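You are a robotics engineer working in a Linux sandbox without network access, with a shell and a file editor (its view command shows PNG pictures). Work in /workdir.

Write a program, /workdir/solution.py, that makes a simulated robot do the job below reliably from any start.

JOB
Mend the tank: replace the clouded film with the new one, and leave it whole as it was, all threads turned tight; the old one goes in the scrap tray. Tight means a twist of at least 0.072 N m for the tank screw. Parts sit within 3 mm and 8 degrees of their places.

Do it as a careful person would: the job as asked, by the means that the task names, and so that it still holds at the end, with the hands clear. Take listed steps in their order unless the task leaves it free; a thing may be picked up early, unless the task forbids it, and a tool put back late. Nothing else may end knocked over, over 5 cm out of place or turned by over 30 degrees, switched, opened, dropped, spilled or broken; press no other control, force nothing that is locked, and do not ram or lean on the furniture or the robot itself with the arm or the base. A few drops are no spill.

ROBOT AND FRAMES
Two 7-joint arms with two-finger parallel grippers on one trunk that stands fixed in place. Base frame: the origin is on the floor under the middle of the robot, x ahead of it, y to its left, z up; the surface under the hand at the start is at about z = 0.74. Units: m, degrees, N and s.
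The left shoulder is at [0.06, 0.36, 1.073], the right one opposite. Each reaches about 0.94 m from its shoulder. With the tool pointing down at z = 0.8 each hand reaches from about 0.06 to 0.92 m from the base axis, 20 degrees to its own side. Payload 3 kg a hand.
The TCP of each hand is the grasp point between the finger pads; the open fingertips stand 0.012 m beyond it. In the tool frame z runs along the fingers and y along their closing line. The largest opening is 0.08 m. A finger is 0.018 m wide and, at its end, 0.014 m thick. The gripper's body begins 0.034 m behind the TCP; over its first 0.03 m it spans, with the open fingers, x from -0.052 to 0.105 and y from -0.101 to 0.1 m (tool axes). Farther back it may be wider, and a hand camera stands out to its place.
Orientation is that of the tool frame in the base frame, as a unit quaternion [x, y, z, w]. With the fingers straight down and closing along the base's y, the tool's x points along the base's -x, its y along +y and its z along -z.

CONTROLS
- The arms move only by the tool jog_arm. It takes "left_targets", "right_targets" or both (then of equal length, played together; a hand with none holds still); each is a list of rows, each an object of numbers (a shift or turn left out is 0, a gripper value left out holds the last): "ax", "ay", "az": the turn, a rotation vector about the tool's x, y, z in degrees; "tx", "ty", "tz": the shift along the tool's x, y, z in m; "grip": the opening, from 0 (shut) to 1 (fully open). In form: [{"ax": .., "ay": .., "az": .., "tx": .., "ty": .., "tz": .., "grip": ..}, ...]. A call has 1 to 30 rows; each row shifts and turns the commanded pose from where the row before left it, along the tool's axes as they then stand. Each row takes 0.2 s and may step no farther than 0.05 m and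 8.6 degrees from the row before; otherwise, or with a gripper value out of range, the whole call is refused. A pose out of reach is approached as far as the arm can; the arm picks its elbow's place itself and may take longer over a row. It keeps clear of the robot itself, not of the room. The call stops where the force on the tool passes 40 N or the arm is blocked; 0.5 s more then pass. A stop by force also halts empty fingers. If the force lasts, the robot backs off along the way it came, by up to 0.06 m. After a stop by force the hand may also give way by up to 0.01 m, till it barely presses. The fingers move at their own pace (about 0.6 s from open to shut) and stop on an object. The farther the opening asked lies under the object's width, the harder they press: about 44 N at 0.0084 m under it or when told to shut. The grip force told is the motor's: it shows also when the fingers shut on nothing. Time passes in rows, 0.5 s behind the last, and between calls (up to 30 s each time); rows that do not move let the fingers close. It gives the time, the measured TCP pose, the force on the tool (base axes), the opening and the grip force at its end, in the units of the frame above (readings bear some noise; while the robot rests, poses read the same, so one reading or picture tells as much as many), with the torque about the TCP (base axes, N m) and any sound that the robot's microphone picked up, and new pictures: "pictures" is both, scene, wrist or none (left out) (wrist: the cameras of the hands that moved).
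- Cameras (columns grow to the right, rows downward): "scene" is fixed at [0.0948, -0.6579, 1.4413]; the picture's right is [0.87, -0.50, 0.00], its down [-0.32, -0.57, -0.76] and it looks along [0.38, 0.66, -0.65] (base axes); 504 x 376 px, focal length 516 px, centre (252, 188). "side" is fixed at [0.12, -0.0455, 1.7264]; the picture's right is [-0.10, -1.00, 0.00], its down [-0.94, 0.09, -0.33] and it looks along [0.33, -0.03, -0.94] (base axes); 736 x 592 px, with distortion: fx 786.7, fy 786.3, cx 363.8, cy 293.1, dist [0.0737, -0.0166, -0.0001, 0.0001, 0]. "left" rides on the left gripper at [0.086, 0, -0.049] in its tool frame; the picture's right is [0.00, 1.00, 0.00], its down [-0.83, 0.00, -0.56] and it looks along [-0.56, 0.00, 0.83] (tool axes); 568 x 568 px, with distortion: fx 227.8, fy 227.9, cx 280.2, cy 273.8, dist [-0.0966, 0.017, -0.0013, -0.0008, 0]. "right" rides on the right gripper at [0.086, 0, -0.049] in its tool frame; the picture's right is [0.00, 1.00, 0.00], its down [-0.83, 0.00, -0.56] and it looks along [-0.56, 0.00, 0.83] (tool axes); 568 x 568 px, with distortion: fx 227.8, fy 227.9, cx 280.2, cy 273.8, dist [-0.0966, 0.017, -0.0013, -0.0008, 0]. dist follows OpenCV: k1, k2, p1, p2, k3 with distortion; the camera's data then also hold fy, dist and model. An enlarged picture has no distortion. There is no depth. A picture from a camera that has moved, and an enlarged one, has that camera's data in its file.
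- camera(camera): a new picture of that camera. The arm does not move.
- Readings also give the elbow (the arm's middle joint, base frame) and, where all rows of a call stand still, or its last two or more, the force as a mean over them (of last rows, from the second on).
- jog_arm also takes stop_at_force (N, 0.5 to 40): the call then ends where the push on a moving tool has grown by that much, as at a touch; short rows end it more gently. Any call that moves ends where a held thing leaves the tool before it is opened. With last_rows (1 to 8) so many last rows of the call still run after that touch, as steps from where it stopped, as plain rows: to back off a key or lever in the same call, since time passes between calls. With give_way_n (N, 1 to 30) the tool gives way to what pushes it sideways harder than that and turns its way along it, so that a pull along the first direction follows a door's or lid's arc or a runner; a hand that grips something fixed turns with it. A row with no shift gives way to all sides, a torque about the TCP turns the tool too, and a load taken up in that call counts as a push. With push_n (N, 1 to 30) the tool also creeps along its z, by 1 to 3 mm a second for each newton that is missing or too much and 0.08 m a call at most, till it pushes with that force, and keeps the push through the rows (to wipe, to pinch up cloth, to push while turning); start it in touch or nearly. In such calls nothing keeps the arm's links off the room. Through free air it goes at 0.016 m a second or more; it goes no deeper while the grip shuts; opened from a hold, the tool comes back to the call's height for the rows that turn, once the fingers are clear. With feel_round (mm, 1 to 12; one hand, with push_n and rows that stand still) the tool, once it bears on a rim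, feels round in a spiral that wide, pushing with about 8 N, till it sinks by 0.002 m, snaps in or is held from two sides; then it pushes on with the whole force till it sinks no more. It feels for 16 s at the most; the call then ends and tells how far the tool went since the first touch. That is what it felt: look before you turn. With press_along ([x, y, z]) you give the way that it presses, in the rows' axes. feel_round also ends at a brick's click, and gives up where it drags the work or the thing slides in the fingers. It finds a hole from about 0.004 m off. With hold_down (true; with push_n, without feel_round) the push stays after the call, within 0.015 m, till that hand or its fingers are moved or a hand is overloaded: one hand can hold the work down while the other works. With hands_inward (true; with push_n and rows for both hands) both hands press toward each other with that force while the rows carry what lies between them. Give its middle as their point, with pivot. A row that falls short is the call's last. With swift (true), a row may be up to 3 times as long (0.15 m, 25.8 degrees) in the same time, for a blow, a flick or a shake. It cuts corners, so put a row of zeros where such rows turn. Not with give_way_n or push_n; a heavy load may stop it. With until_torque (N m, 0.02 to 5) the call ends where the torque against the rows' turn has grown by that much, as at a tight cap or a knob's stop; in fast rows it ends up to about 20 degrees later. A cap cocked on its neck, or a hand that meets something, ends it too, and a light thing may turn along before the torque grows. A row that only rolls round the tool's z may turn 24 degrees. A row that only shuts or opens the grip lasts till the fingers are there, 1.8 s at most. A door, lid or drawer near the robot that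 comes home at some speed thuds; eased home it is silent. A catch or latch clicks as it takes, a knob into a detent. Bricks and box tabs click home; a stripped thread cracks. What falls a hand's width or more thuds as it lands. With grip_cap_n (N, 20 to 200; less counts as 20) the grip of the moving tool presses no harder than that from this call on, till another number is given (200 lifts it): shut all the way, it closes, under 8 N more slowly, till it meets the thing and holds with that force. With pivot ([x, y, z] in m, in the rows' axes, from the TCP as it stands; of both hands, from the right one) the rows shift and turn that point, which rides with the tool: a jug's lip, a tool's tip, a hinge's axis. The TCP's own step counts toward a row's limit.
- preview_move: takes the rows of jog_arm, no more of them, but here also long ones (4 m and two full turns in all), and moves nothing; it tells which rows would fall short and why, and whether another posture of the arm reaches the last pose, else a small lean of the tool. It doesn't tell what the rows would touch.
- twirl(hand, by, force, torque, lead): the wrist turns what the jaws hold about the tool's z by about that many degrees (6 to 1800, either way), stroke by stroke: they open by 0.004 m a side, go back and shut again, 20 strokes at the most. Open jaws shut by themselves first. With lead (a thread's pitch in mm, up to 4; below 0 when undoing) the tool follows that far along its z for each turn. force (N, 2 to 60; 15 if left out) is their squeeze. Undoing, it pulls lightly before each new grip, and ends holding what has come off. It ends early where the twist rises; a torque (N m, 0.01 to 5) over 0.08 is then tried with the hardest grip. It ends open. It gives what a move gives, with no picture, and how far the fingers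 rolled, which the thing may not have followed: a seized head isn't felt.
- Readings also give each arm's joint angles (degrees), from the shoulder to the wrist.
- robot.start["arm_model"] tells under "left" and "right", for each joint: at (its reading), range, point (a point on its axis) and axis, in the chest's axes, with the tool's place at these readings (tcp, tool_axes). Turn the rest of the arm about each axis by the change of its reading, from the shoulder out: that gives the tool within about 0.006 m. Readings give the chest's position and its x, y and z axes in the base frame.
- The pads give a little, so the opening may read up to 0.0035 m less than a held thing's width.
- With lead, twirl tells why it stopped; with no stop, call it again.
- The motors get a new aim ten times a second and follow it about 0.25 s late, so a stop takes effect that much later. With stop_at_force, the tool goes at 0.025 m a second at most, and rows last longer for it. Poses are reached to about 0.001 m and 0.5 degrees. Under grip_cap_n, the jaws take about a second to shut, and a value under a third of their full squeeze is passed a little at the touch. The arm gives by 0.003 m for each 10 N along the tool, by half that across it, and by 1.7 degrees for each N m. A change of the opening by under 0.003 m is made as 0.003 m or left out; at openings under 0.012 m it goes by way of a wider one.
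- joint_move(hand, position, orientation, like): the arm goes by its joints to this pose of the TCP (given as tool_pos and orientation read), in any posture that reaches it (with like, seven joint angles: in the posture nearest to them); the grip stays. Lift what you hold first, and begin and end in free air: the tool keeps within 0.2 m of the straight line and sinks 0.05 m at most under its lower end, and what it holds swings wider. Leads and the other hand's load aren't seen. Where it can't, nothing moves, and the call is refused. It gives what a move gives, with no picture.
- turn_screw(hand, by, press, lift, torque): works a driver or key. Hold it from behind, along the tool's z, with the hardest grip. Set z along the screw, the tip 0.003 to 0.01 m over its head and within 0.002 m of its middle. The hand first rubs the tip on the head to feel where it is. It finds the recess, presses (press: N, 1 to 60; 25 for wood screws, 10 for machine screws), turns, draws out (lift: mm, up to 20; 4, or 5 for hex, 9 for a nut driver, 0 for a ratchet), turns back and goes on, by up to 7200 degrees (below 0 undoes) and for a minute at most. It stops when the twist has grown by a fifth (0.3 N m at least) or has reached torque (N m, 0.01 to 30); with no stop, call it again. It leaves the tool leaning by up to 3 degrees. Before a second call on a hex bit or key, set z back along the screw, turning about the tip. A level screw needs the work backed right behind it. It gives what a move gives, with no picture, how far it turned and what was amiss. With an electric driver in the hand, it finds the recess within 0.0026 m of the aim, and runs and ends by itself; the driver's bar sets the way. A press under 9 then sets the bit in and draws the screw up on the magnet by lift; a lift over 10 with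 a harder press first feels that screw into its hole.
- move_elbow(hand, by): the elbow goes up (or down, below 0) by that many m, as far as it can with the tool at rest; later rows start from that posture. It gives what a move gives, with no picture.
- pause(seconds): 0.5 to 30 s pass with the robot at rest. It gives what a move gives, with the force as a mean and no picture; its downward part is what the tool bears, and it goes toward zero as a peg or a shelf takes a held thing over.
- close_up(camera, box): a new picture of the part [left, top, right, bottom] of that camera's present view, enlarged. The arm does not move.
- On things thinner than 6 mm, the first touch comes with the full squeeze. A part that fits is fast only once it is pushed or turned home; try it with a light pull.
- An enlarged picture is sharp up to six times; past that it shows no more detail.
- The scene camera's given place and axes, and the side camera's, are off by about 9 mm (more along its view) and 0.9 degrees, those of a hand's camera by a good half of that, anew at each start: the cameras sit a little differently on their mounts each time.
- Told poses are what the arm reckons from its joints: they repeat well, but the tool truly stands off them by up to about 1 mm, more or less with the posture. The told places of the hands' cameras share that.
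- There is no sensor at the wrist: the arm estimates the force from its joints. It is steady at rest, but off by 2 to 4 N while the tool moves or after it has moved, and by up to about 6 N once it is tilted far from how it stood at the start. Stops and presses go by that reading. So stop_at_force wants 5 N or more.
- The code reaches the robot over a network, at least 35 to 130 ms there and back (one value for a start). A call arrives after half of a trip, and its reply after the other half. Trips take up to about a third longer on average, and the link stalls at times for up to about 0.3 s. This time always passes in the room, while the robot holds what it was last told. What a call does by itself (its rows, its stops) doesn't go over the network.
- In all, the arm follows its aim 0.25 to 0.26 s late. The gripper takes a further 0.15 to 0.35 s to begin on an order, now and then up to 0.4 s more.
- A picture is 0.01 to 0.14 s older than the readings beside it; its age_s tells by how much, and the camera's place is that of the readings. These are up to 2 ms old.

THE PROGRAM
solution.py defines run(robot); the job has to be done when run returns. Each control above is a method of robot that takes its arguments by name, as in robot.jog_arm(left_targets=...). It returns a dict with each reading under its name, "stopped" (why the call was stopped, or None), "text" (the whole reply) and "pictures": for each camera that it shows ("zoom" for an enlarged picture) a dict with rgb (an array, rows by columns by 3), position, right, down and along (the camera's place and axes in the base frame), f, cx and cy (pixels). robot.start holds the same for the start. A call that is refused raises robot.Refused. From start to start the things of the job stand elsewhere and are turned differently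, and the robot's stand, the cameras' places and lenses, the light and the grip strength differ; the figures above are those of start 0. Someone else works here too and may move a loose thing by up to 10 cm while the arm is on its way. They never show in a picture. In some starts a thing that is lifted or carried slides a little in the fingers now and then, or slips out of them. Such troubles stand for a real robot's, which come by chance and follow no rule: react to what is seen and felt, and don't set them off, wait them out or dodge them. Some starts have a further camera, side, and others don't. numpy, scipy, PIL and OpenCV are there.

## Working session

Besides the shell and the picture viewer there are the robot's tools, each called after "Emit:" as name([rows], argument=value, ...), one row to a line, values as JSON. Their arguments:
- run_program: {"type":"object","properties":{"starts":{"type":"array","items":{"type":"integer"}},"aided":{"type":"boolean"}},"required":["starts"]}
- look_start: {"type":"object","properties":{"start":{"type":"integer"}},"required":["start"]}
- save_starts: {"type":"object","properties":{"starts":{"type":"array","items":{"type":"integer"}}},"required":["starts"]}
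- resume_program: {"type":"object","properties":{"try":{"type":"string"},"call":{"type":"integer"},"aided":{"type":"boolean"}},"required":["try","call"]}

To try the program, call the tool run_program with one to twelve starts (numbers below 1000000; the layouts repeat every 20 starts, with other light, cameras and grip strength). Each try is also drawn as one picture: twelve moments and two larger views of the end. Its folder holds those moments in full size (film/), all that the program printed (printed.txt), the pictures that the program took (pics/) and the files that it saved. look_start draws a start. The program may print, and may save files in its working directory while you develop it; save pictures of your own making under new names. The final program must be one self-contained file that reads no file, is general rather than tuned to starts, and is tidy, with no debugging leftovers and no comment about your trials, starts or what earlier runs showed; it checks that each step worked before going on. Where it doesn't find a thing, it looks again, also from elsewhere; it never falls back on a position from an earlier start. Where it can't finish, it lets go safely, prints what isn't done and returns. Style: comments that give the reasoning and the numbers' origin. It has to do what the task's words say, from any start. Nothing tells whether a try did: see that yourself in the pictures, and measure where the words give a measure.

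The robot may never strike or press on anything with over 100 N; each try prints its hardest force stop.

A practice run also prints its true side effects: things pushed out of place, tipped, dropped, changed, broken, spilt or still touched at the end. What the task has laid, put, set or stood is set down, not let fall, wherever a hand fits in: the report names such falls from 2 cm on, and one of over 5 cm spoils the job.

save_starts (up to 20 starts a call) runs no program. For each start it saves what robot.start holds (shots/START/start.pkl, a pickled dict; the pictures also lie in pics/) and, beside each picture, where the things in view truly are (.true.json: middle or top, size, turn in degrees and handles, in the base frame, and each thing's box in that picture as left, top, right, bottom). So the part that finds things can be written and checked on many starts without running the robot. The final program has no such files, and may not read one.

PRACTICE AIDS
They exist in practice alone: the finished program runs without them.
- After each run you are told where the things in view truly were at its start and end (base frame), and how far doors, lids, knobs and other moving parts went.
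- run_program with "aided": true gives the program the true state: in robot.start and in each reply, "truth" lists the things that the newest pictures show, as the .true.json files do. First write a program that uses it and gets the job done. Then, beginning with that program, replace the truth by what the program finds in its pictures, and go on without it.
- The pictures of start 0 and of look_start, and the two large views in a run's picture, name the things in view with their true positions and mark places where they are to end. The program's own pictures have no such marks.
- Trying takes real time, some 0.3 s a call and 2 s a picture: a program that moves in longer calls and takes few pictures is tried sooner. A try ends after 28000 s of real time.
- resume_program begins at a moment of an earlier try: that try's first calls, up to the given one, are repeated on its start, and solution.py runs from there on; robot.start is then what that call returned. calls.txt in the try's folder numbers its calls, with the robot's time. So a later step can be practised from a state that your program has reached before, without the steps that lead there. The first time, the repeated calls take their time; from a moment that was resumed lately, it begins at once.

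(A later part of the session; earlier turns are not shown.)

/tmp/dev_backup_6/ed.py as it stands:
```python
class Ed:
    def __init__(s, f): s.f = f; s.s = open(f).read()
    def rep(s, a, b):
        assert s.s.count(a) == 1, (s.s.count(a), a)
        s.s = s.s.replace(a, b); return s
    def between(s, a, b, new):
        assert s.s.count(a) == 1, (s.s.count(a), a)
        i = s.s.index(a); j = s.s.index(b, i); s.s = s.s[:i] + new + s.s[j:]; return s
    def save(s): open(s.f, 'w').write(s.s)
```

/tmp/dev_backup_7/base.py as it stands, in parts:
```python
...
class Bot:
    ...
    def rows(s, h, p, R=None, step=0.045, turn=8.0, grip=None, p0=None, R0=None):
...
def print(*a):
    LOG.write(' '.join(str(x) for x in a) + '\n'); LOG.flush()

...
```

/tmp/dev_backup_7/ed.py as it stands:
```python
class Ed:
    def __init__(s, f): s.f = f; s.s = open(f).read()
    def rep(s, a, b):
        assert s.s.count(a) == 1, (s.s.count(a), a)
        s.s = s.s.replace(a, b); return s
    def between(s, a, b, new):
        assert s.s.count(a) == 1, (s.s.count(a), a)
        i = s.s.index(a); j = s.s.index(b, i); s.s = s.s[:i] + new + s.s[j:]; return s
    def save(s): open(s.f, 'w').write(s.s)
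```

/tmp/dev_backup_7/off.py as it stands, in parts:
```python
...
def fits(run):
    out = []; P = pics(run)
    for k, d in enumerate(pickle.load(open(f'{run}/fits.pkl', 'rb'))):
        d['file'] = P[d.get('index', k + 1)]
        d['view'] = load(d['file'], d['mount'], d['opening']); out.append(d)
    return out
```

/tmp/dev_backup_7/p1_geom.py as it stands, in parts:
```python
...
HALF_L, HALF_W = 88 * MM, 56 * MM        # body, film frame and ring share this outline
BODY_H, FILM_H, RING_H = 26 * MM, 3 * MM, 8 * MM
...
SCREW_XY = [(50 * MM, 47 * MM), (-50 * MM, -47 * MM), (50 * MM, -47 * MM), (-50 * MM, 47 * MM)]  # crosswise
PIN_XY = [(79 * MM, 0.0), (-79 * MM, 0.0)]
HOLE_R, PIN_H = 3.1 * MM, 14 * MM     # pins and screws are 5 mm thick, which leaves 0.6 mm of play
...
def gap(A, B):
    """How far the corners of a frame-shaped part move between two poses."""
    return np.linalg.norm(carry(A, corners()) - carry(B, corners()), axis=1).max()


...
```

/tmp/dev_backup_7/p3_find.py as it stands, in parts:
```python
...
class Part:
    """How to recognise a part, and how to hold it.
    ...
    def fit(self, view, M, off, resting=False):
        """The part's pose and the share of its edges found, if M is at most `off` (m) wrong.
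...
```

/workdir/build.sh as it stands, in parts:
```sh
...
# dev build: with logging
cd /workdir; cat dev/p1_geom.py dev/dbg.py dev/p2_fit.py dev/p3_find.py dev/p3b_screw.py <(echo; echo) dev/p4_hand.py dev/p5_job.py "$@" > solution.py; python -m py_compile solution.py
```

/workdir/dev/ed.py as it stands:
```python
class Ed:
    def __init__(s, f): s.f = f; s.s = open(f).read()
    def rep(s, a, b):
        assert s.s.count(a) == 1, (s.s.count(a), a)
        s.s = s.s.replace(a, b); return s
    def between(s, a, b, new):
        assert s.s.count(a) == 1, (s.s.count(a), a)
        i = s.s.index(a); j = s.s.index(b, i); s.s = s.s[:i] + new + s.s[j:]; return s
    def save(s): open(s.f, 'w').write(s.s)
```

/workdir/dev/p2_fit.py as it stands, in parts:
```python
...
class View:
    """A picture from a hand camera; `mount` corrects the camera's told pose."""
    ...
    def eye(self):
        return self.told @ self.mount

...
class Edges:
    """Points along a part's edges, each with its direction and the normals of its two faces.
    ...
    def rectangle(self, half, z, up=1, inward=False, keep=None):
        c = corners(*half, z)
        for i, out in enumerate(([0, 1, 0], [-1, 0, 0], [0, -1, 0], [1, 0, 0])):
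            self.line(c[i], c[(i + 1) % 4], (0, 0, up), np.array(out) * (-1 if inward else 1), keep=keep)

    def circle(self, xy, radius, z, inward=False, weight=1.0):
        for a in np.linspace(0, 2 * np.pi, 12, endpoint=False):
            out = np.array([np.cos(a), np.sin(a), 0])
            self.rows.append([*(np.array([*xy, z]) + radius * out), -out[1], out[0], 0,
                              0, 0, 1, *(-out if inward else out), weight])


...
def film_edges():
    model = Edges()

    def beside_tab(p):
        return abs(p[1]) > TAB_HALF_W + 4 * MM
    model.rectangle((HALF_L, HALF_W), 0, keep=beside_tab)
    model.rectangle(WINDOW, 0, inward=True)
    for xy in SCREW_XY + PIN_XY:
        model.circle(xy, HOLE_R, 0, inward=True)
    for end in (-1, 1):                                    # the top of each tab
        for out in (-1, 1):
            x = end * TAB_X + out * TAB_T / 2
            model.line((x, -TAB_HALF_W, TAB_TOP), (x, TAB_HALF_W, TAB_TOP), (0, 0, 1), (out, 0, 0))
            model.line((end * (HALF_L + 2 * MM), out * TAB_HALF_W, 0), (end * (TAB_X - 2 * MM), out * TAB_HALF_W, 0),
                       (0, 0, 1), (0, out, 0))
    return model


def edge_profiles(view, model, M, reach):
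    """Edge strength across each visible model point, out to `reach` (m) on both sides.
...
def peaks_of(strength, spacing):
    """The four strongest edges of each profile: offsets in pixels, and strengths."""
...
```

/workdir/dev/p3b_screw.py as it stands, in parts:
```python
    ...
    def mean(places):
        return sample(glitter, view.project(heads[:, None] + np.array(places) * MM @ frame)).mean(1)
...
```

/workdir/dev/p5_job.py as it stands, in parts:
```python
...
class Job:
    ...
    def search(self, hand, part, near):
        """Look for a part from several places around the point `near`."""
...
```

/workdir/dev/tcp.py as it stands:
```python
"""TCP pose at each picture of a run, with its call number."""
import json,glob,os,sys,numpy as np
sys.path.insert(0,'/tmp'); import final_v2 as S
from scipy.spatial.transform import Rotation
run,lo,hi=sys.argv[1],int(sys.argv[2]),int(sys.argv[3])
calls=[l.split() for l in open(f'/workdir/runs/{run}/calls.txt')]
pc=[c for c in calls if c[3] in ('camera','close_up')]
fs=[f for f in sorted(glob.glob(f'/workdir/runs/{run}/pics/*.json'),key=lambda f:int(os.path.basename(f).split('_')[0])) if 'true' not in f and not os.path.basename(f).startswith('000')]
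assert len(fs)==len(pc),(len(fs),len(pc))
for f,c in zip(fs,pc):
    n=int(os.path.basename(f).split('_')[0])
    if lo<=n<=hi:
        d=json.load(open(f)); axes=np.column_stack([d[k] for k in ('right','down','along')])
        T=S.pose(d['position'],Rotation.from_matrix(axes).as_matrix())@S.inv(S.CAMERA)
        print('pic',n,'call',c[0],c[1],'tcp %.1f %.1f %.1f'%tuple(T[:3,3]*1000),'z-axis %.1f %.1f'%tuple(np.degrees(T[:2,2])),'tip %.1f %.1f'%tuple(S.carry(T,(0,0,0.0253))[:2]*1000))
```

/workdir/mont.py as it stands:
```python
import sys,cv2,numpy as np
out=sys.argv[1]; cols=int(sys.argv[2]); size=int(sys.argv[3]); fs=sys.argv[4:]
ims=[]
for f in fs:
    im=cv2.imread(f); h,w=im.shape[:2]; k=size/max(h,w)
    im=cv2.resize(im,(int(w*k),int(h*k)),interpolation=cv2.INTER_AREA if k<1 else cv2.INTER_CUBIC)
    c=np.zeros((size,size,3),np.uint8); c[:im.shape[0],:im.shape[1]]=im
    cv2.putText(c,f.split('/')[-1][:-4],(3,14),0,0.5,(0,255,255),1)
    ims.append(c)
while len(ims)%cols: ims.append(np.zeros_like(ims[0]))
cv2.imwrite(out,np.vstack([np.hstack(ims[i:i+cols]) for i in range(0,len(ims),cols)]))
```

```bash
cd /workdir && grep -E "STEP|PRINT" runs/045_start106/log.txt | head -14; ./L 045_start106 188 232 330 | sed -E 's/paint.*//; s/J7 [-0-9.]* //; s/\((tanksc|clouded|bluecl),[^)]*\),?//g' | grep -v "truth \[\]" | cut -c1-250
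```

```text
[0 0] STEP find the tank
[42 68] STEP undo the screws
[116 364] STEP take the clamp ring off
[157 410] STEP put the clouded film in the tray
[190 458] STEP fit the new film
[240 516] PRINT the new film does not go down; putting it back
[305 600] PRINT the new film does not go down; putting it back
[336 648] PRINT the new film does not go down; looking again
[387 710] PRINT the new film does not go down; putting it back
[418 758] PRINT the new film does not go down; looking again
[448 808] STEP take the screws out of the ring
[577 955] STEP put the clamp ring back
[601 989] STEP put the screws back
[707 1112] STEP drive the screws in
[189 455] fit scrap_tray share 1.00 pose [502.35 -305.53 771.44] head -0.42 tilt 0.20 moved [0.35 -0.53 0.44 -0.08 -0.19 -0.42] 
[190 458] r 8 at [380.6 -476.9 1050.] yaw -0 err [0.6 -0.41 0. 0. 0.11 -0.11] F [-2.3 1. 1.3] M [0.04 -0.16 -0.01] open 39.8/0 
[190 458] STEP fit the new film
[191 460] l 8 at [482.3 142.6 969.1] yaw -0 err [0.51 -0.91 -0.9 0.23 0.23 -0.23] F [-1.4 1.4 -1.4] M [-0.14 -0.21 0.09] open 29.4/0 
[195 462] fit new_film share 0.92 pose [543.4 150.6 757.53] head -102.24 tilt 4.88 moved [0.24 3.6 -2.47 4.77 1.03 0.72] 
[195 462] GRIPS [(-12, np.float64(0.13)), (-12, np.float64(0.66)), (-192, np.float64(1.11)), (-192, np.float64(1.61))]
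[196 464] l 1 at [482.2 142.9 969.2] yaw -0 err [0.26 -0.34 -0.53 0.16 0.16 -0.16] F [-1.6 1.6 -1.6] M [-0.19 -0.23 0.09] open 11.4/0 
[197 466] l 7 at [533.5 27.7 816.3] yaw -1 err [0.67 0.19 -0.18 0.12 0.23 -0.12] F [-1.3 1.5 -0.2] M [-0.02 -0.23 0.09] open 11.4/0 
[199 467] fit tank_body share 0.91 pose [531.25 -75.88 774.3] head 89.52 tilt 0.03 moved [0.6 0.54 -0.67 0.03 0.01 0.09] 
[200 468] l 1 at [533.4 27.7 816.2] yaw -1 err [0.37 0.14 -0.22 0.08 0.05 0.03] F [-1.5 1.4 -0.1] M [-0.02 -0.23 0.09] open 11.4/0 
[201 470] l 9 at [564.7 252.4 797.9] yaw -12 err [0.4 0.17 0.11 0.07 -0.19 0.1] F [-2.5 1.1 -0.6] M [-0.12 -0.37 0.04] open 11.4/0 
[203 472] fit new_film share 0.96 pose [543.01 151.47 757.71] head 77.65 tilt 4.65 moved [0.77 0.54 0.22 0.23 0.07 -0.1] 
[204 473] l 1 at [563.7 253.3 786.7] yaw -12 err [0.68 0.22 -0.12 0.04 0.27 0.21] F [-1.8 1.1 -1.9] M [-0.07 -0.37 0.1] open 11.4/0 
[205 475] l 7 {stop_at_force: 8} at [564.1 252.6 772.9] yaw -12 err [-0.05 -0.46 0.03 0.04 0.27 0.21] F [-1.2 2.8 -0.6] M [-0.14 -0.2 0.12] open 11.4/0 
[206 476] l 1 at [564.5 253. 772.8] yaw -13 err [0.35 -0.06 -0.07 0.05 0.27 -0.25] F [-1. 1.8 -0.4] M [0.01 -0.18 0.08] open 3.4/35 
[207 479] l 13 {stop_at_force: 15} at [564.5 254. 822.6] yaw -13 err [0.35 0.94 0.77 0.05 0.27 -0.25] F [-1. 0.9 -3.5] M [0.13 -0.24 0.] open 3.4/35 
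[209 480] truth [(film,[0.541,0.152,0.813],78.0,5)]
[209 480] fit new_film share 0.98 pose [541.4 152.38 807.53] head 77.04 tilt 4.65 moved [-0.44 1.36 0.2 -0.31 0.18 -0.34] 
[209 480] HELD new film [-0.32 1.27 0.29 -0.31 0.18 -0.34]
[210 490] l 11 {stop_at_force: 9} at [533.2 28.8 814.7] yaw -0 err [0.34 0.4 0.17 -0.07 0.03 -0.09] F [-0.8 1.7 -3.3] M [-0.06 -0.13 -0.01] open 3.4/35 
[212 491] truth [(film,[0.531,-0.075,0.807],90.0,0)]
[212 491] fit new_film share 0.77 pose [528.32 -73.96 804.5] head 89.25 tilt 1.60 moved [1.49 3.12 3.21 1.55 0.16 -0.19] 
[212 491] HELD new film [1.69 3.25 3.22 1.67 0.16 -0.19]
[213 492] l 1 at [535.6 26.4 808.7] yaw -0 err [0.15 -0.27 0.69 0.01 0.21 -0.27] F [-0.5 0.9 -3.2] M [-0.02 -0.17 0.03] open 3.4/35 
[213 492] AIM new film [-0.25 0.38 20.68 0.21 -0.01 -0.27]
[214 494] l 11 {stop_at_force: 8} at [535.5 26.9 805.2] yaw -0 err [0.05 0.23 17.69 0.01 0.21 -0.27] F [-1.4 1.8 -0.9] M [-0.05 -0.19 0.] open 3.4/35 {stopped: "stopped in row 5 (left hand): the force on the tool changed by as much as was asked; the 
[216 495] truth [(film,[0.534,-0.077,0.797],90.0,2)]
[216 495] fit new_film share 0.79 pose [531. -75.87 795.] head 89.13 tilt 0.37 moved [-0.24 -0.23 0.52 0.01 0.31 -0.11] 
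[216 495] LANDED new film False [0.01 0.25 17.7 0.22 0.3 -0.38]
[217 496] l 2 at [536.1 27.3 811.4] yaw 0 err [0.65 0.63 -0.31 -0.11 -0.25 0.3] F [-2.1 1.2 -1.4] M [0. -0.35 -0.04] open 3.4/34 
[219 497] truth [(film,[0.535,-0.077,0.804],90.0,2)]
[219 497] fit new_film share 0.77 pose [532.09 -75.72 801.49] head 89.65 tilt 0.39 moved [-0.43 0.38 0.62 -0.05 0.15 -0.16] 
[219 497] HELD new film [-0.15 0.38 0.63 -0.05 0.26 -0.16]
[220 498] l 1 at [535.7 27.3 807.4] yaw 0 err [0.14 0.52 -0.45 -0.14 -0.18 0.14] F [-1.1 0.8 -0.1] M [-0.04 -0.22 0.17] open 3.4/35 
[220 498] AIM new film [0.49 -0.42 19.79 -0.18 0.14 0.14]
[221 500] l 11 {stop_at_force: 8} at [536.3 27. 805.1] yaw 0 err [0.74 0.22 17.75 -0.25 -0.29 0.02] F [-2.3 1.6 1.] M [-0.11 -0.29 0.16] open 3.4/35 {stopped: "stopped in row 5 (left hand): the force on the tool changed by as much as was asked; the c
[223 501] truth [(film,[0.535,-0.077,0.798],90.0,2)]
[223 501] fit new_film share 0.78 pose [532.29 -76.08 795.18] head 89.52 tilt 0.49 moved [-0.37 -0.2 0.19 0.11 0.2 -0.02] 
[223 501] LANDED new film False [-0.19 -1.04 17.87 -0.19 0.45 0.]
[224 502] l 2 at [535.1 26.4 811.9] yaw 1 err [-0.46 -0.38 0.35 0.43 -0.18 0.38] F [-0.5 2.5 -1.6] M [-0.11 -0.14 0.09] open 3.4/35 
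[226 503] truth [(film,[0.535,-0.078,0.802],91.0,2)]
[226 503] fit new_film share 0.74 pose [532.06 -76.51 799.97] head 89.78 tilt 0.20 moved [-0.31 -0.56 -0.59 -0.02 0.47 -0.12] 
[226 503] HELD new film [-0.18 -0.66 -0.6 -0.02 0.36 -0.11]
[227 504] l 1 at [532.8 26.9 809.1] yaw 0 err [-1.1 -0.01 0.01 0.42 0.26 0.15] F [-0.7 2.3 -1.4] M [-0.04 -0.15 0.16] open 3.4/35 
[227 504] AIM new film [0.06 1.68 19.28 0.27 -0.42 0.15]
[228 506] l 11 {stop_at_force: 8} at [533.5 26.3 805.4] yaw 0 err [-0.4 -0.61 16.81 0.07 0.15 0.15] F [-1.6 1.3 1.4] M [-0.13 -0.23 0.16] open 3.4/35 {stopped: "stopped in row 5 (left hand): the force on the tool changed by as much as was asked; the 
[230 507] truth [(film,[0.533,-0.078,0.797],90.0,1)]
[230 507] fit new_film share 0.78 pose [530.26 -76.35 794.85] head 89.80 tilt 0.30 moved [0.13 0.04 1.36 0.11 0.23 0.13] 
[230 507] LANDED new film False [-0.48 0.99 17.54 0.26 0.15 0.28]
[231 508] l 2 at [533.8 27.7 812.5] yaw 1 err [-0.1 0.79 -0.29 0.65 -0.08 0.27] F [-1.2 0.1 -0.4] M [0.14 -0.2 -0.02] open 3.4/34 
```

```bash
cd /workdir && python mont.py v/a.png 2 600 runs/045_start106/fit_209_new_film.jpg runs/045_start106/fit_212_new_film.jpg; ls dev; sed -n 1,30p dev/margins.py
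```

```text
base.py
cfg.py
dbg.py
e1.py
e2.py
e3.py
e4.py
e5.py
e6.py
e7.py
e8.py
e9.py
ed.py
margins.py
mkstate.py
mounts.pkl
off.py
p0_doc.py
p1_geom.py
p2_fit.py
p3_find.py
p3b_screw.py
p4_hand.py
p5_job.py
pics.py
shift.py
state.py
t1.py
t10.py
t11.py
t12.py
t13.py
t14.py
t15.py
t16.py
t17.py
t18.py
t19.py
t2.py
t20.py
t21.py
t22.py
t3.py
t4.py
t5.py
t6.py
t7.py
t8.py
t9.py
tcp.py
x1.py
x10.py
x11.py
x12.py
x13.py
x14.py
x15.py
x16.py
x17.py
x2.py
x3.py
x4.py
x5.py
x6.py
x7.py
x8.py
x9.py
xlib.py
import re, sys, collections, numpy as np
S = collections.defaultdict(list); H = []; SC = []; J = []; taps = collections.Counter()
for run in sys.argv[1:]:
    for l in open(f'runs/{run}/log.txt'):
        m = re.search(r'^\[(\d+) .*fit (\w+) share ([\d.]+)', l)
        if m: S[m.group(2)].append((float(m.group(3)), run[9:] + '@' + m.group(1)))
        m = re.search(r'^\[(\d+) .*HOLE score ([-\d.]+)', l)
        if m: H.append((float(m.group(2)), run[9:] + '@' + m.group(1)))
        m = re.search(r'^\[(\d+) .*SCREW score ([-\d.]+)', l)
        if m: SC.append((float(m.group(2)), run[9:] + '@' + m.group(1)))
        m = re.search(r'J7 ([-\d.]+)', l)
        if m: J.append(float(m.group(1)))
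        m = re.search(r'TAP (\(.*\)) aim ([\d.]+)', l)
        if m: taps[(float(m.group(2)) > 5, m.group(1) == '(0, 0, 0)')] += 1
for k, v in S.items(): print(k, len(v), ' '.join('%.2f:%s' % x for x in sorted(v)[:7]))
print('hole empty max', sorted(h for h in H if h[0] <= 0.2)[-4:], 'full min', sorted(h for h in H if h[0] > 0.2)[:4])
print('held min', sorted(SC)[:4], 'J7', min(J), max(J), 'taps(deep, first)', dict(taps))
```

View /workdir/v/a.png

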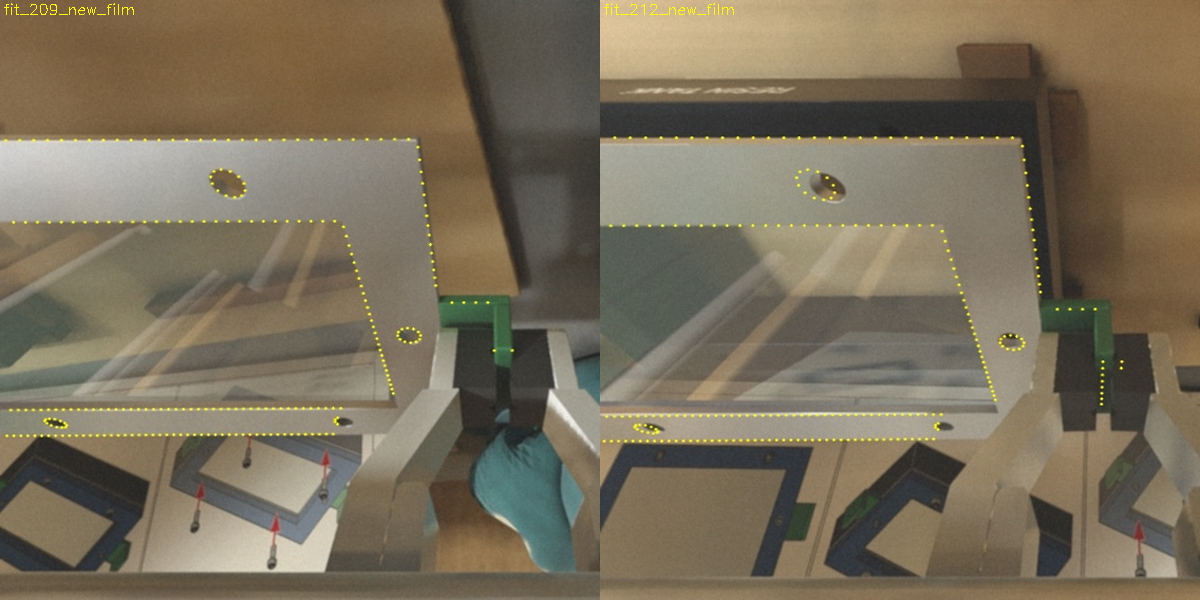

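```bash
cd /workdir && nproc && cat > dev/t23.py <<'PY'
import sys,glob,os,json,pickle,numpy as np,cv2
sys.path.insert(0,'/tmp'); import final_v2 as S
from multiprocessing import Pool
MM=.001
def model(lower,hw):
    m=S.film_edges()
    for r in m.rows:
        p=np.array(r[:2])
        if min(np.linalg.norm(p-xy) for xy in S.SCREW_XY+S.PIN_XY)<3.2*MM: r[12]=hw
    if lower:
        n=len(m.rows)
        m.rectangle((S.HALF_L,S.HALF_W),-S.FILM_H,-1,keep=lambda p:abs(p[1])>S.TAB_HALF_W+4*MM)
        for r in m.rows[n:]: r[12]=lower
    return m
V={'old':model(0,1),'low':model(1,1),'low+h2':model(1,2),'h3':model(0,3),'low.5+h2':model(.5,2)}
holes=S.Edges()
for xy in S.SCREW_XY+S.PIN_XY: holes.circle(xy,S.HOLE_R,0,inward=True)
def load(run,f):
    fs=[x for x in sorted(glob.glob(f'{run}/pics/*.json'),key=lambda f:int(os.path.basename(f).split('_')[0])) if 'true' not in x and not os.path.basename(x).startswith('000')]
    calls=[l.split() for l in open(f'{run}/calls.txt')]; pc=[int(c[0]) for c in calls if c[3] in('camera','close_up')]
    x=fs[pc.index(f['call'])]; d=json.load(open(x)); d['rgb']=cv2.imread(x[:-5]+'.png')[:,:,::-1]
    return S.View(d,f['mount'],f['opening'])
def hole_score(v,M):
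    p=S.edge_profiles(v,holes,M,1.2*MM)
    if p is None: return np.nan
    pl,h=S.peaks_of(p[0],p[1]); return float((h*np.exp(-.5*(pl/(0.25*MM*p[4][:,None]+.3))**2)).max(1).mean())
def job(a):
    run,f=a; cv2.setNumThreads(1); v=load(run,f); out={}
    off=14*MM if v.eye[2,3]>0.95 else 5*MM
    for k,m in V.items():
        M,sh=S.Part('x',None,m,None,[1]).fit(v,f['M'],off); out[k]=(M,sh,hole_score(v,M))
    return run,f['call'],f['model'],off,out
if __name__=='__main__':
    J=[(os.path.dirname(p),f) for p in sorted(glob.glob('runs/04[125]_*/fits.pkl')+glob.glob('runs/037_*/fits.pkl')) for f in pickle.load(open(p,'rb')) if 'film' in f['model']]
    print(len(J)); R=Pool(os.cpu_count()).map(job,J,4); pickle.dump(R,open('/tmp/t23.pkl','wb'))
PY
OMP_NUM_THREADS=1 OPENBLAS_NUM_THREADS=1 timeout 560 python dev/t23.py; python - <<'PY'
import sys,pickle,numpy as np
sys.path.insert(0,'/tmp'); import final_v2 as S
R=pickle.load(open('/tmp/t23.pkl','rb'))
for near in (True,False):
  G=[r for r in R if (r[3]<.01)==near and max(o[1] for o in r[4].values())>0.65]
  print('near' if near else 'far',len(G))
  for k in R[0][4]:
    sh=np.array([r[4][k][1] for r in G]); best=np.array([np.nanmax([o[2] for o in r[4].values()]+[0]) for r in G]); hs=np.array([r[4][k][2] for r in G])
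    g=np.array([S.gap(r[4][k][0],r[4]['old'][0])*1000 for r in G])
    print('%-9s share pct1/5/50 %s  holes worse than best by>.1: %d  >.2: %d  mean hole %.3f gap-to-old pct50/90/99 %s'%(k,np.percentile(sh,[1,5,50]).round(2),(hs<best-.1).sum(),(hs<best-.2).sum(),np.nanmean(hs),np.percentile(g,[50,90,99]).round(2)))
PY
```

```text
2
562
near 515
old       share pct1/5/50 [0.75 0.83 0.96]  holes worse than best by>.1: 27  >.2: 26  mean hole 0.501 gap-to-old pct50/90/99 [0. 0. 0.]
low       share pct1/5/50 [0.84 0.86 0.96]  holes worse than best by>.1: 1  >.2: 0  mean hole 0.517 gap-to-old pct50/90/99 [0.04 0.26 6.19]
low+h2    share pct1/5/50 [0.84 0.87 0.96]  holes worse than best by>.1: 0  >.2: 0  mean hole 0.526 gap-to-old pct50/90/99 [0.08 0.27 6.07]
h3        share pct1/5/50 [0.84 0.89 0.96]  holes worse than best by>.1: 1  >.2: 1  mean hole 0.529 gap-to-old pct50/90/99 [0.14 0.28 6.09]
low.5+h2  share pct1/5/50 [0.84 0.88 0.96]  holes worse than best by>.1: 0  >.2: 0  mean hole 0.526 gap-to-old pct50/90/99 [0.08 0.21 6.08]
far 41
old       share pct1/5/50 [0.87 0.9  0.95]  holes worse than best by>.1: 0  >.2: 0  mean hole 0.436 gap-to-old pct50/90/99 [0. 0. 0.]
low       share pct1/5/50 [0.85 0.88 0.95]  holes worse than best by>.1: 0  >.2: 0  mean hole 0.435 gap-to-old pct50/90/99 [0.11 0.44 0.51]
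low+h2    share pct1/5/50 [0.85 0.87 0.95]  holes worse than best by>.1: 0  >.2: 0  mean hole 0.437 gap-to-old pct50/90/99 [0.16 0.41 0.47]
h3        share pct1/5/50 [0.84 0.87 0.95]  holes worse than best by>.1: 0  >.2: 0  mean hole 0.438 gap-to-old pct50/90/99 [0.15 0.29 0.55]
low.5+h2  share pct1/5/50 [0.85 0.87 0.95]  holes worse than best by>.1: 0  >.2: 0  mean hole 0.438 gap-to-old pct50/90/99 [0.13 0.22 0.29]
```

```bash
cd /workdir && python - <<'PY'
import sys
sys.path.insert(0,'dev')
from ed import Ed
(Ed('dev/p2_fit.py')
 .rep("""    model.rectangle((HALF_L, HALF_W), 0, keep=beside_tab)
""","""    # Against the dark body, the frame's foot stands out more than its top edge and would pass for it.
    for z, up in ((0, 1), (-FILM_H, -1)):
        model.rectangle((HALF_L, HALF_W), z, up, keep=beside_tab)
""")
 .rep("""    for xy in SCREW_XY + PIN_XY:
        model.circle(xy, HOLE_R, 0, inward=True)
""","""    for xy in SCREW_XY + PIN_XY:                           # few points, but no other edge looks like them
        model.circle(xy, HOLE_R, 0, inward=True, weight=2.0)
""").save())
PY
cat > dev/feeds.py <<'PY'
import re,sys,glob,numpy as np
rows=[]
for pat in sys.argv[1:]:
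  for f in sorted(glob.glob(f'runs/{pat}/log.txt')):
    L=open(f).read().splitlines(); step=''; last=None; cur=None
    for l in L:
        if 'STEP' in l: step=l.split('STEP ')[1]
        m=re.search(r'^\[(\d+) .* l \d+ .*err \[([^]]*)\] F \[([^]]*)\]',l)
        if m: last=(int(m.group(1)),np.array(m.group(2).split(),float),np.array(m.group(3).split(),float))
        m=re.search(r'SCREW score.* held \[([^]]*)\]',l)
        if m and cur is None: cur=dict(run=f[5:-8],step=step,call=last[0],err=last[1],held=np.array(m.group(1).split(),float),t1=0,t2=0,F=0)
        m=re.search(r'TAP (\(.*\)) aim ([\d.]+) got ([-\d.]+)',l)
        if m and cur:
            cur['t2' if float(m.group(2))>5 else 't1']+=1; cur['F']=max(cur['F'],np.linalg.norm(last[2][:2]))
        if cur and ('HOLE' in l or 'PRINT' in l): rows.append(cur); cur=None
e=np.array([np.linalg.norm(r['err'][:2]) for r in rows]); print(len(rows),'arrival error pct 50/90/97/max',np.percentile(e,[50,90,97,100]).round(2))
for lo,hi in((0,.5),(.5,1),(1,1.5),(1.5,9)):
    G=[r for r,x in zip(rows,e) if lo<=x<hi]
    if G: print(lo,hi,len(G),'rim taps>1: %d'%sum(r['t1']>1 for r in G),'deep taps>1: %d'%sum(r['t2']>1 for r in G),'>5: %d'%sum(r['t2']>5 for r in G),'side force median %.1f'%np.median([r['F'] for r in G]))
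for r in rows:
    if r['t2']>3 or r['t1']>3 or abs(r['held'][3])>6: print(r['run'],r['call'],r['step'][:10],'err',r['err'][:3],'held',r['held'].round(1),'taps',r['t1'],r['t2'],'F %.0f'%r['F'])
PY
python dev/feeds.py '037_*' '041_*' '042_*' '045_*'
```

```text
318 arrival error pct 50/90/97/max [0.7  1.26 1.55 2.17]
0 0.5 94 rim taps>1: 5 deep taps>1: 1 >5: 0 side force median 2.0
0.5 1 153 rim taps>1: 19 deep taps>1: 7 >5: 2 side force median 1.9
1 1.5 58 rim taps>1: 11 deep taps>1: 5 >5: 1 side force median 2.0
1.5 9 13 rim taps>1: 2 deep taps>1: 0 >5: 0 side force median 2.2
037_start20 318 take the s err [0.81 0.18 0.03] held [-0.3  0.   8.4  2.6  0.2 -0. ] taps 4 1 F 3
037_start22 246 take the s err [-0.62  0.55  0.52] held [-0.8 -0.1  9.3 -0.6 -1.  -0. ] taps 1 7 F 5
037_start23 406 put the sc err [-0.5  -1.16  0.73] held [ 0.1  0.   8.3 -3.3  0.1  0. ] taps 1 4 F 3
037_start30 242 take the s err [0.61 0.02 0.05] held [ 0.7  0.1  9.   0.9 -0.2  0. ] taps 4 1 F 1
037_start30 380 put the sc err [1.32 0.07 0.1 ] held [ 0.2  0.2  9.3  4.   0.1 -0. ] taps 1 4 F 3
037_start33 434 put the sc err [ 0.06 -1.21  0.51] held [ 0.1 -0.   8.7  6.4 -0.3  0. ] taps 1 1 F 2
037_start37 274 take the s err [-0.53  0.26 -0.3 ] held [-0.1  0.   6.9 -2.9 -0.2 -0. ] taps 5 1 F 2
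037_start37 416 put the sc err [ 0.12 -0.1  -0.04] held [-0.3 -0.1  9.  -8.6  7.9  0.6] taps 1 1 F 2
037_start37 495 put the sc err [ 1.47 -0.09  0.81] held [  0.1  -0.    9.2 -11.3  -0.5  -0. ] taps 1 1 F 1
041_start20 451 put the sc err [-0.77 -0.32  0.28] held [ 0.8  0.   8.6  9.  -0.5  0. ] taps 1 1 F 2
041_start30 244 take the s err [0.69 0.43 0.29] held [ 0.5  0.1  8.3  1.  -0.3  0. ] taps 4 1 F 2
041_start44 298 take the s err [ 0.78  0.32 -0.12] held [ 0.7  0.   9.2  1.2  0.4 -0. ] taps 4 1 F 2
042_start51 275 take the s err [ 1.98  0.85 -0.45] held [-0.7  0.2  9.2  0.8 -0.   0. ] taps 4 1 F 1
042_start51 340 take the s err [-0.14  0.17  1.08] held [-0.2  0.2  8.5 -1.  -0.4 -0. ] taps 5 1 F 3
042_start51 406 put the sc err [-0.52 -0.21 -0.13] held [ -0.2   0.1   8.  -10.7  -3.1  -0.3] taps 1 1 F 1
042_start53 389 put the sc err [-0.23 -1.51  0.08] held [-1.5  0.2  9.4  6.6 12.  -0.7] taps 1 1 F 3
042_start54 403 put the sc err [0.13 0.2  0.98] held [ 0.  -0.2  9.1  6.1  2.5 -0.1] taps 1 1 F 1
042_start54 455 put the sc err [-1.04 -0.23  0.95] held [ 0.2 -0.2  9.1 -2.8 -0.7 -0. ] taps 5 1 F 2
042_start55 270 take the s err [1.21 0.83 0.65] held [-0.8  0.   8.6  0.4 -0.   0. ] taps 6 1 F 3
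042_start56 454 put the sc err [0.   0.59 0.02] held [-0.5 -0.   8.9  4.8 -0.9  0. ] taps 1 15 F 6
042_start57 296 take the s err [ 0.34  0.81 -0.5 ] held [-1.1  0.2  8.4  6.3 -0.4  0. ] taps 1 1 F 3
042_start58 241 take the s err [0.83 0.06 0.47] held [-0.1 -0.2  9.1  3.4 -0.3  0. ] taps 4 1 F 1
042_start58 408 put the sc err [-0.26 -1.03  0.13] held [-0.  -0.2  7.8  9.2  0.  -0. ] taps 1 1 F 1
045_start106 498 take the s err [-0.59  0.1  -0.23] held [ 0.7  0.2  8.9  1.8  0.6 -0. ] taps 5 1 F 6
045_start115 423 put the sc err [-0.48 -1.06  0.32] held [ 0.9  0.2  7.4  2.8 -0.   0. ] taps 3 15 F 6
```

```bash
cd /workdir && ./L 045_start115 408 452 700 | sed -E 's/paint.*//; s/J7 [-0-9.]* //; s/M \[[^]]*\] //; s/\((tanksc|clouded),[^)]*\),?//g; s/head \[[^]]*\] axis \[[^]]*\] //; s/\{stop_at[^}]*\}//; s/yaw -80 //' | grep -v "truth \[\]" | cut -c1-150 | awk '/TAP/{sub(/^\[[0-9 ]*\] /,""); printf " %s", $0; next}{printf "\n%s",$0}' | cut -c1-175
```

```text
[408 716] l 6 at [576.7 -76. 827.] err [0.39 -1. -0.45 -0.01 0.16 0.14] F [0.4 -0.7 -1.8] open 14.9/0 {stops so far: 1, the hardest at 40 N}
[410 717] fit clamp_ring share 0.99 pose [528.19 -27.13 784.97] head 89.99 tilt 0.10 moved [-1.71 0.71 -0.46 -0.04 -0.16 -0.47] 
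[412 718] HOLE score -0.03 off [-0.3 0.84 4.5] axis [-0.29 0.15 -0.95]
[413 722] l 12 at [344.6 206.4 801.1] err [0.06 0.14 0.81 -0.16 -0.01 0.23] F [0. -1.3 -0.3] open 14.9/0 {stops so far: 1, the hardest at 40 N}
[415 723] fit screw_strip share 0.92 pose [344.17 188.62 758.35] head 90.12 tilt 0.10 moved [-0.62 0.44 0.05 -0. 0.06 0.02] 
[417 724] HOLE score 0.33 off [-0.54 0.5 7.66] axis [0.04 0.01 -1.]
[418 726] l 1 at [344.8 206.2 801.1] err [0.24 -0.1 0.57 -0.04 0.08 0.16] F [-0.2 -1.3 -0.3] open 14.9/0 {stops so far: 1, the hardest at 40 N}
[419 726] l 1 at [343.7 206.6 786.2] err [0.05 0.81 0.58 -0.09 0.07 0.23] F [1.3 0.6 -1.1] open 14.9/0 {stops so far: 1, the hardest at 40 N}
[420 728] l 7  at [344.2 206.4 774.] err [0.55 0.61 0.38 -0.01 0.16 -0.34] F [0.1 0.1 -0.3] open 14.9/0 {stops so far: 1, the hardest at 40 N}
[421 730] l 1 at [344.2 206.5 774.1] err [0.55 0.71 0.48 -0.01 0.16 -0.34] F [0.2 -0.1 -0.5] open 8.0/31 {stops so far: 1, the hardest at 40 N}
[422 731] l 4 at [344.3 205.8 789.7] err [0.65 0.01 1.08 -0.01 0.16 -0.34] F [-0.3 0.5 -1.] open 8.0/30 {stops so far: 1, the hardest at 40 N}
[423 735] l 18 at [574.7 -78.2 815.5] err [-0.48 -1.06 0.32 -0.01 0.16 -0.34] F [0.8 -1.7 -1.4] open 8.0/31 {stops so far: 1, the hardest at 40 N}
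[425 736] SCREW score 0.58 held [0.87 0.23 7.4 2.8 -0.04 0.]
[426 738] l 5 at [575.1 -79.8 811.] err [0.35 -1.69 4.44 -0.11 -0.14 -0.19] F [0.2 0.2 6.5] open 8.0/31 {stops so far: 1, the hardest at 40 N} TAP (0, 0, 0) aim 3.0 got -1.44
[427 740] l 2 at [573.8 -79.2 814.5] err [-0.95 -1.09 -0.06 -0.03 -0.06 -0.19] F [0.6 -1.5 -1.5] open 8.0/31 {stops so far: 1, the hardest at 40 N}
[429 741] SCREW score 0.61 held [0.7 0.25 7.53 2.77 0.15 -0.]
[430 743] l 5 at [574.7 -80.8 811.1] err [-0.19 -1.8 4.4 0.07 0.03 -0.18] F [-1.6 1.3 7.6] open 8.0/31 {stops so far: 1, the hardest at 40 N} TAP (-1, 0, 0) aim 3.0 got -1.40
[431 744] l 2 at [574.1 -80.6 815.1] err [-0.79 -1.6 0.4 0.16 -0.05 -0.18] F [-0.4 -0.9 -0.3] open 8.0/32 {stops so far: 1, the hardest at 40 N}
[433 745] SCREW score 0.60 held [0.86 0.22 7.4 2.63 0.06 -0.]
[434 747] l 5 at [574.1 -78.1 806.8] err [-0.49 -1.11 0.24 0.1 -0.21 -0.18] F [-0.1 -0.8 0.] open 8.0/31 {stops so far: 1, the hardest at 40 N} TAP (1, 0, 0) aim 3.0 got 2.76
[436 748] SCREW score 0.56 held [-0.18 0.26 8.03 1.64 -2.93 0.04]
[437 750] l 6 at [574.6 -78.1 802.8] err [0.01 -1.11 6.64 0.02 -0.29 -0.18] F [-1.4 1.8 10.9] open 8.0/31 {stops so far: 1, the hardest at 40 N} TAP (0, 0, 0) aim 13.4 got 6.7
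[438 752] l 8 at [574.9 -78.5 802.8] err [0.19 -0.82 6.64 0.1 -0.21 -0.18] F [-2.5 5.5 12.] open 8.0/31 {stops so far: 1, the hardest at 40 N} TAP (-1, 0, 0) aim 13.4 got 6.76
[439 755] l 8 at [574.3 -78.3 802.8] err [-0.17 -2. 6.64 -0.14 -0.31 -0.19] F [-0.6 1.4 11.4] open 8.0/31 {stops so far: 1, the hardest at 40 N} TAP (1, 0, 0) aim 13.4 got 6.7
[440 757] l 8 at [574.1 -78.5 802.8] err [0.2 -1.39 6.64 0.1 -0.21 -0.18] F [-2.1 4. 12.3] open 8.0/31 {stops so far: 1, the hardest at 40 N} TAP (0, -1, 0) aim 13.4 got 6.76
[441 759] l 8 at [574.1 -78.8 803.] err [-1.18 -1.93 6.84 0.01 -0.13 -0.34] F [-3.1 3.2 11.8] open 8.0/31 {stops so far: 1, the hardest at 40 N} TAP (0, 1, 0) aim 13.4 got 6.5
[442 761] l 8 at [573.8 -78.7 803.] err [-0.22 -0.9 6.84 -0.05 -0.38 -0.18] F [-0.2 3.1 11.5] open 8.0/31 {stops so far: 1, the hardest at 40 N} TAP (-1, -1, 0) aim 13.4 got 6
[443 764] l 8 at [574. -78.9 803.] err [-1.4 -1.34 6.84 0.1 -0.21 -0.18] F [-3.4 3.1 12.] open 8.0/31 {stops so far: 1, the hardest at 40 N} TAP (-1, 1, 0) aim 13.4 got 6.56
[444 766] l 8 at [573.7 -77.6 799.8] err [-0.08 -1.17 3.64 0.1 -0.21 -0.18] F [2.6 1. 4.6] open 8.0/31 {stops so far: 1, the hardest at 40 N} TAP (1, -1, 0) aim 13.4 got 9.76
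[445 768] l 8 at [573.9 -78. 799.8] err [-1.25 -1.82 3.64 0.1 -0.21 -0.18] F [-1.1 1.6 3.4] open 8.0/31 {stops so far: 1, the hardest at 40 N} TAP (1, 1, 0) aim 13.4 got 9.76
[446 770] l 8 at [573.6 -79.1 799.8] err [-1.23 -0.73 3.64 0.18 -0.28 -0.09] F [-0.8 5.8 4.8] open 8.0/31 {stops so far: 1, the hardest at 40 N} TAP (-2, 0, 0) aim 13.4 got 9.
[447 772] l 8 at [573.5 -77.6 799.7] err [-0.84 -1.99 3.54 0.02 -0.29 -0.18] F [0.7 0.5 4.4] open 8.0/31 {stops so far: 1, the hardest at 40 N} TAP (2, 0, 0) aim 13.4 got 9.86
[448 775] l 8 at [573.8 -78.9 800.1] err [-0.34 -0.41 3.94 0.18 -0.28 -0.09] F [-1.7 5.7 5.4] open 8.0/31 {stops so far: 1, the hardest at 40 N} TAP (-2, -1, 0) aim 13.4 got 9
[449 777] l 8 at [573.9 -79. 800.1] err [-1.62 -0.75 3.94 0.17 -0.12 -0.18] F [-1.5 4.3 6.2] open 8.0/32 {stops so far: 1, the hardest at 40 N} TAP (-2, 1, 0) aim 13.4 got 9.4
[450 779] l 8 at [573.3 -77.6 800.] err [-0.35 -1.86 3.84 -0.05 -0.38 -0.18] F [4.7 -0.5 4.1] open 8.0/31 {stops so far: 1, the hardest at 40 N} TAP (2, -1, 0) aim 13.4 got 9.
[451 781] l 8 at [573.1 -77.6 798.1] err [-1.93 -2.11 1.94 0.01 -0.13 -0.18] F [-0.7 0.5 2.1] open 8.0/31 {stops so far: 1, the hardest at 40 N} TAP (2, 1, 0) aim 13.4 got 11.
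[452 782] l 1 at [573. -77.4 798.2] err [-2.03 -1.91 2.04 0.01 -0.13 -0.18] F [-0.8 0.9 4.] open 14.9/0 {stops so far: 1, the hardest at 40 N}
```

```bash
cd /workdir && sed -i "s/,'tip %.1f %.1f'%tuple(S.carry(T,(0,0,0.0253))\[:2\]\*1000))/,'yaw %.0f'%S.heading(S.pose(R=T[:3,:3]@S.DOWN)))/" dev/tcp.py && python dev/tcp.py 044_start142 225 345 | cut -c5-; awk '$1>=225 && $1<=275' runs/044_start142/calls.txt | awk '{printf "%s %s %s;", $1,$2,substr($4,1,3)}'
```

```text
227 call 188 445.1 tcp 600.4 -108.3 790.1 z-axis -0.1 -0.3 yaw -0
230 call 191 448.6 tcp 503.0 -110.0 971.5 z-axis 0.1 -0.2 yaw -0
232 call 193 450.1 tcp 502.9 -110.0 971.6 z-axis 0.1 -0.2 yaw -0
236 call 197 455.6 tcp 481.6 341.1 970.5 z-axis 0.3 0.1 yaw -0
238 call 199 456.8 tcp 481.6 341.1 970.5 z-axis 0.3 0.1 yaw -0
242 call 203 464.8 tcp 532.4 226.3 817.0 z-axis -0.1 0.2 yaw 180
247 call 207 471.1 tcp 319.7 355.9 800.6 z-axis -0.3 0.8 yaw -94
253 call 213 478.8 tcp 319.1 356.0 815.6 z-axis -0.2 -0.1 yaw -94
257 call 217 490.5 tcp 502.7 253.2 823.7 z-axis 0.2 -0.1 yaw -170
259 call 219 491.8 tcp 502.7 253.2 823.7 z-axis 0.2 -0.1 yaw -170
263 call 222 502.0 tcp 317.7 355.8 820.4 z-axis 1.8 0.6 yaw -94
267 call 226 507.1 tcp 317.9 356.3 780.7 z-axis 2.2 0.7 yaw -94
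270 call 229 510.8 tcp 318.4 356.3 819.6 z-axis 2.2 0.7 yaw -94
274 call 233 516.1 tcp 318.6 356.2 780.8 z-axis 1.3 0.8 yaw -94
278 call 237 519.5 tcp 318.8 355.7 805.9 z-axis 1.3 0.8 yaw -94
284 call 243 524.3 tcp 321.7 355.6 853.2 z-axis 0.8 0.8 yaw -94
289 call 247 529.6 tcp 531.5 226.1 816.5 z-axis 0.0 0.1 yaw 0
293 call 251 535.1 tcp 526.6 342.3 799.2 z-axis -0.7 -0.4 yaw -94
299 call 257 542.9 tcp 526.8 342.4 815.8 z-axis 0.2 -0.3 yaw -94
302 call 260 545.1 tcp 526.8 342.4 820.6 z-axis 0.2 -0.3 yaw -94
305 call 263 552.2 tcp 532.3 222.5 816.0 z-axis 0.1 -0.8 yaw -0
310 call 267 556.9 tcp 532.6 224.5 793.7 z-axis 0.1 -0.8 yaw -0
314 call 271 559.9 tcp 532.6 223.8 818.1 z-axis 0.1 -0.8 yaw 0
318 call 275 565.1 tcp 381.8 319.2 970.8 z-axis 0.1 -0.1 yaw 0
320 call 277 566.2 tcp 381.8 319.3 970.8 z-axis 0.1 -0.1 yaw 0
323 call 280 570.5 tcp 347.4 385.9 801.5 z-axis 0.1 -0.1 yaw -80
325 call 282 571.6 tcp 347.4 385.9 801.5 z-axis 0.1 -0.1 yaw -80
328 call 285 575.1 tcp 339.2 150.9 799.9 z-axis 0.1 -0.1 yaw -80
330 call 287 576.4 tcp 339.2 150.9 799.9 z-axis 0.1 -0.1 yaw -80
339 call 295 587.1 tcp 347.3 385.3 789.4 z-axis 0.1 -0.1 yaw -80
342 call 298 590.1 tcp 347.3 384.4 782.5 z-axis 1.7 -0.0 yaw -80
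225 507.1 pau;226 507.1 clo;227 509.8 jog;228 510.8 pau;229 510.8 clo;230 511.9 jog;231 515.1 jog;232 516.1 pau;233 516.1 clo;234 517.7 jog;235 518.5 jog;236 519.5 pau;237 519.5 clo;238 520.5 jog;239 521.6 jog;240 522.3 jog;241 523.2 jog;242 524.2 pau;243 524.3 clo;244 525.2 jog;245 528.6 jog;246 529.6 pau;247 529.6 clo;248 530.5 jog;249 534.0 jog;250 535.1 pau;251 535.1 clo;252 536.0 jog;253 538.2 jog;254 539.1 jog;255 541.9 jog;256 542.9 pau;257 542.9 clo;258 544.0 jog;259 545.0 pau;260 545.1 clo;261 551.1 jog;262 552.1 pau;263 552.2 clo;264 553.0 jog;265 555.8 jog;266 556.8 pau;267 556.9 clo;268 558.1 jog;269 558.9 jog;270 559.9 pau;271 559.9 clo;272 561.4 jog;273 564.0 jog;274 565.0 pau;275 565.1 cam;
```

```bash
cd /workdir && python - <<'PY'
import re,glob,numpy as np
A=[];B=[]
for f in sorted(glob.glob('runs/04[125]_*/log.txt')+glob.glob('runs/037_*/log.txt')):
    errs=[]
    for l in open(f):
        m=re.search(r'^\[(\d+) .* l \d+ (.*)at .*err \[([^]]*)\] F .*open ([\d.]+)/(\d+)',l)
        if m:
            errs.append((np.array(m.group(3).split(),float),m.group(2),float(m.group(4))))
            if "'stop_at_force': 8" in m.group(2) and 14<float(m.group(4))<16 and 'stopped' not in l: B.append((errs[-2][0][:2],errs[-1][0][:2]))
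        m=re.search(r'TAP \(0, 0, 0\) aim 3.0 got ([-\d.]+)',l)
        if m and float(m.group(1))>2: A.append((errs[-2][0][:2],errs[-1][0][:2]))
for n,X in(('feed',A),('take',B)):
    X=np.array(X); print(n,len(X),[(k,np.percentile(np.linalg.norm(X[:,1]-k*X[:,0],axis=1),[50,90,100]).round(2).tolist()) for k in(0,.5,.7,1)])
PY
```

```text
feed 258 [(0, [0.61, 1.09, 1.82]), (0.5, [0.42, 0.76, 1.29]), (0.7, [0.42, 0.77, 1.19]), (1, [0.51, 0.85, 1.47])]
take 320 [(0, [0.46, 0.88, 1.36]), (0.5, [0.39, 0.75, 1.11]), (0.7, [0.41, 0.78, 1.22]), (1, [0.45, 0.92, 1.52])]
```

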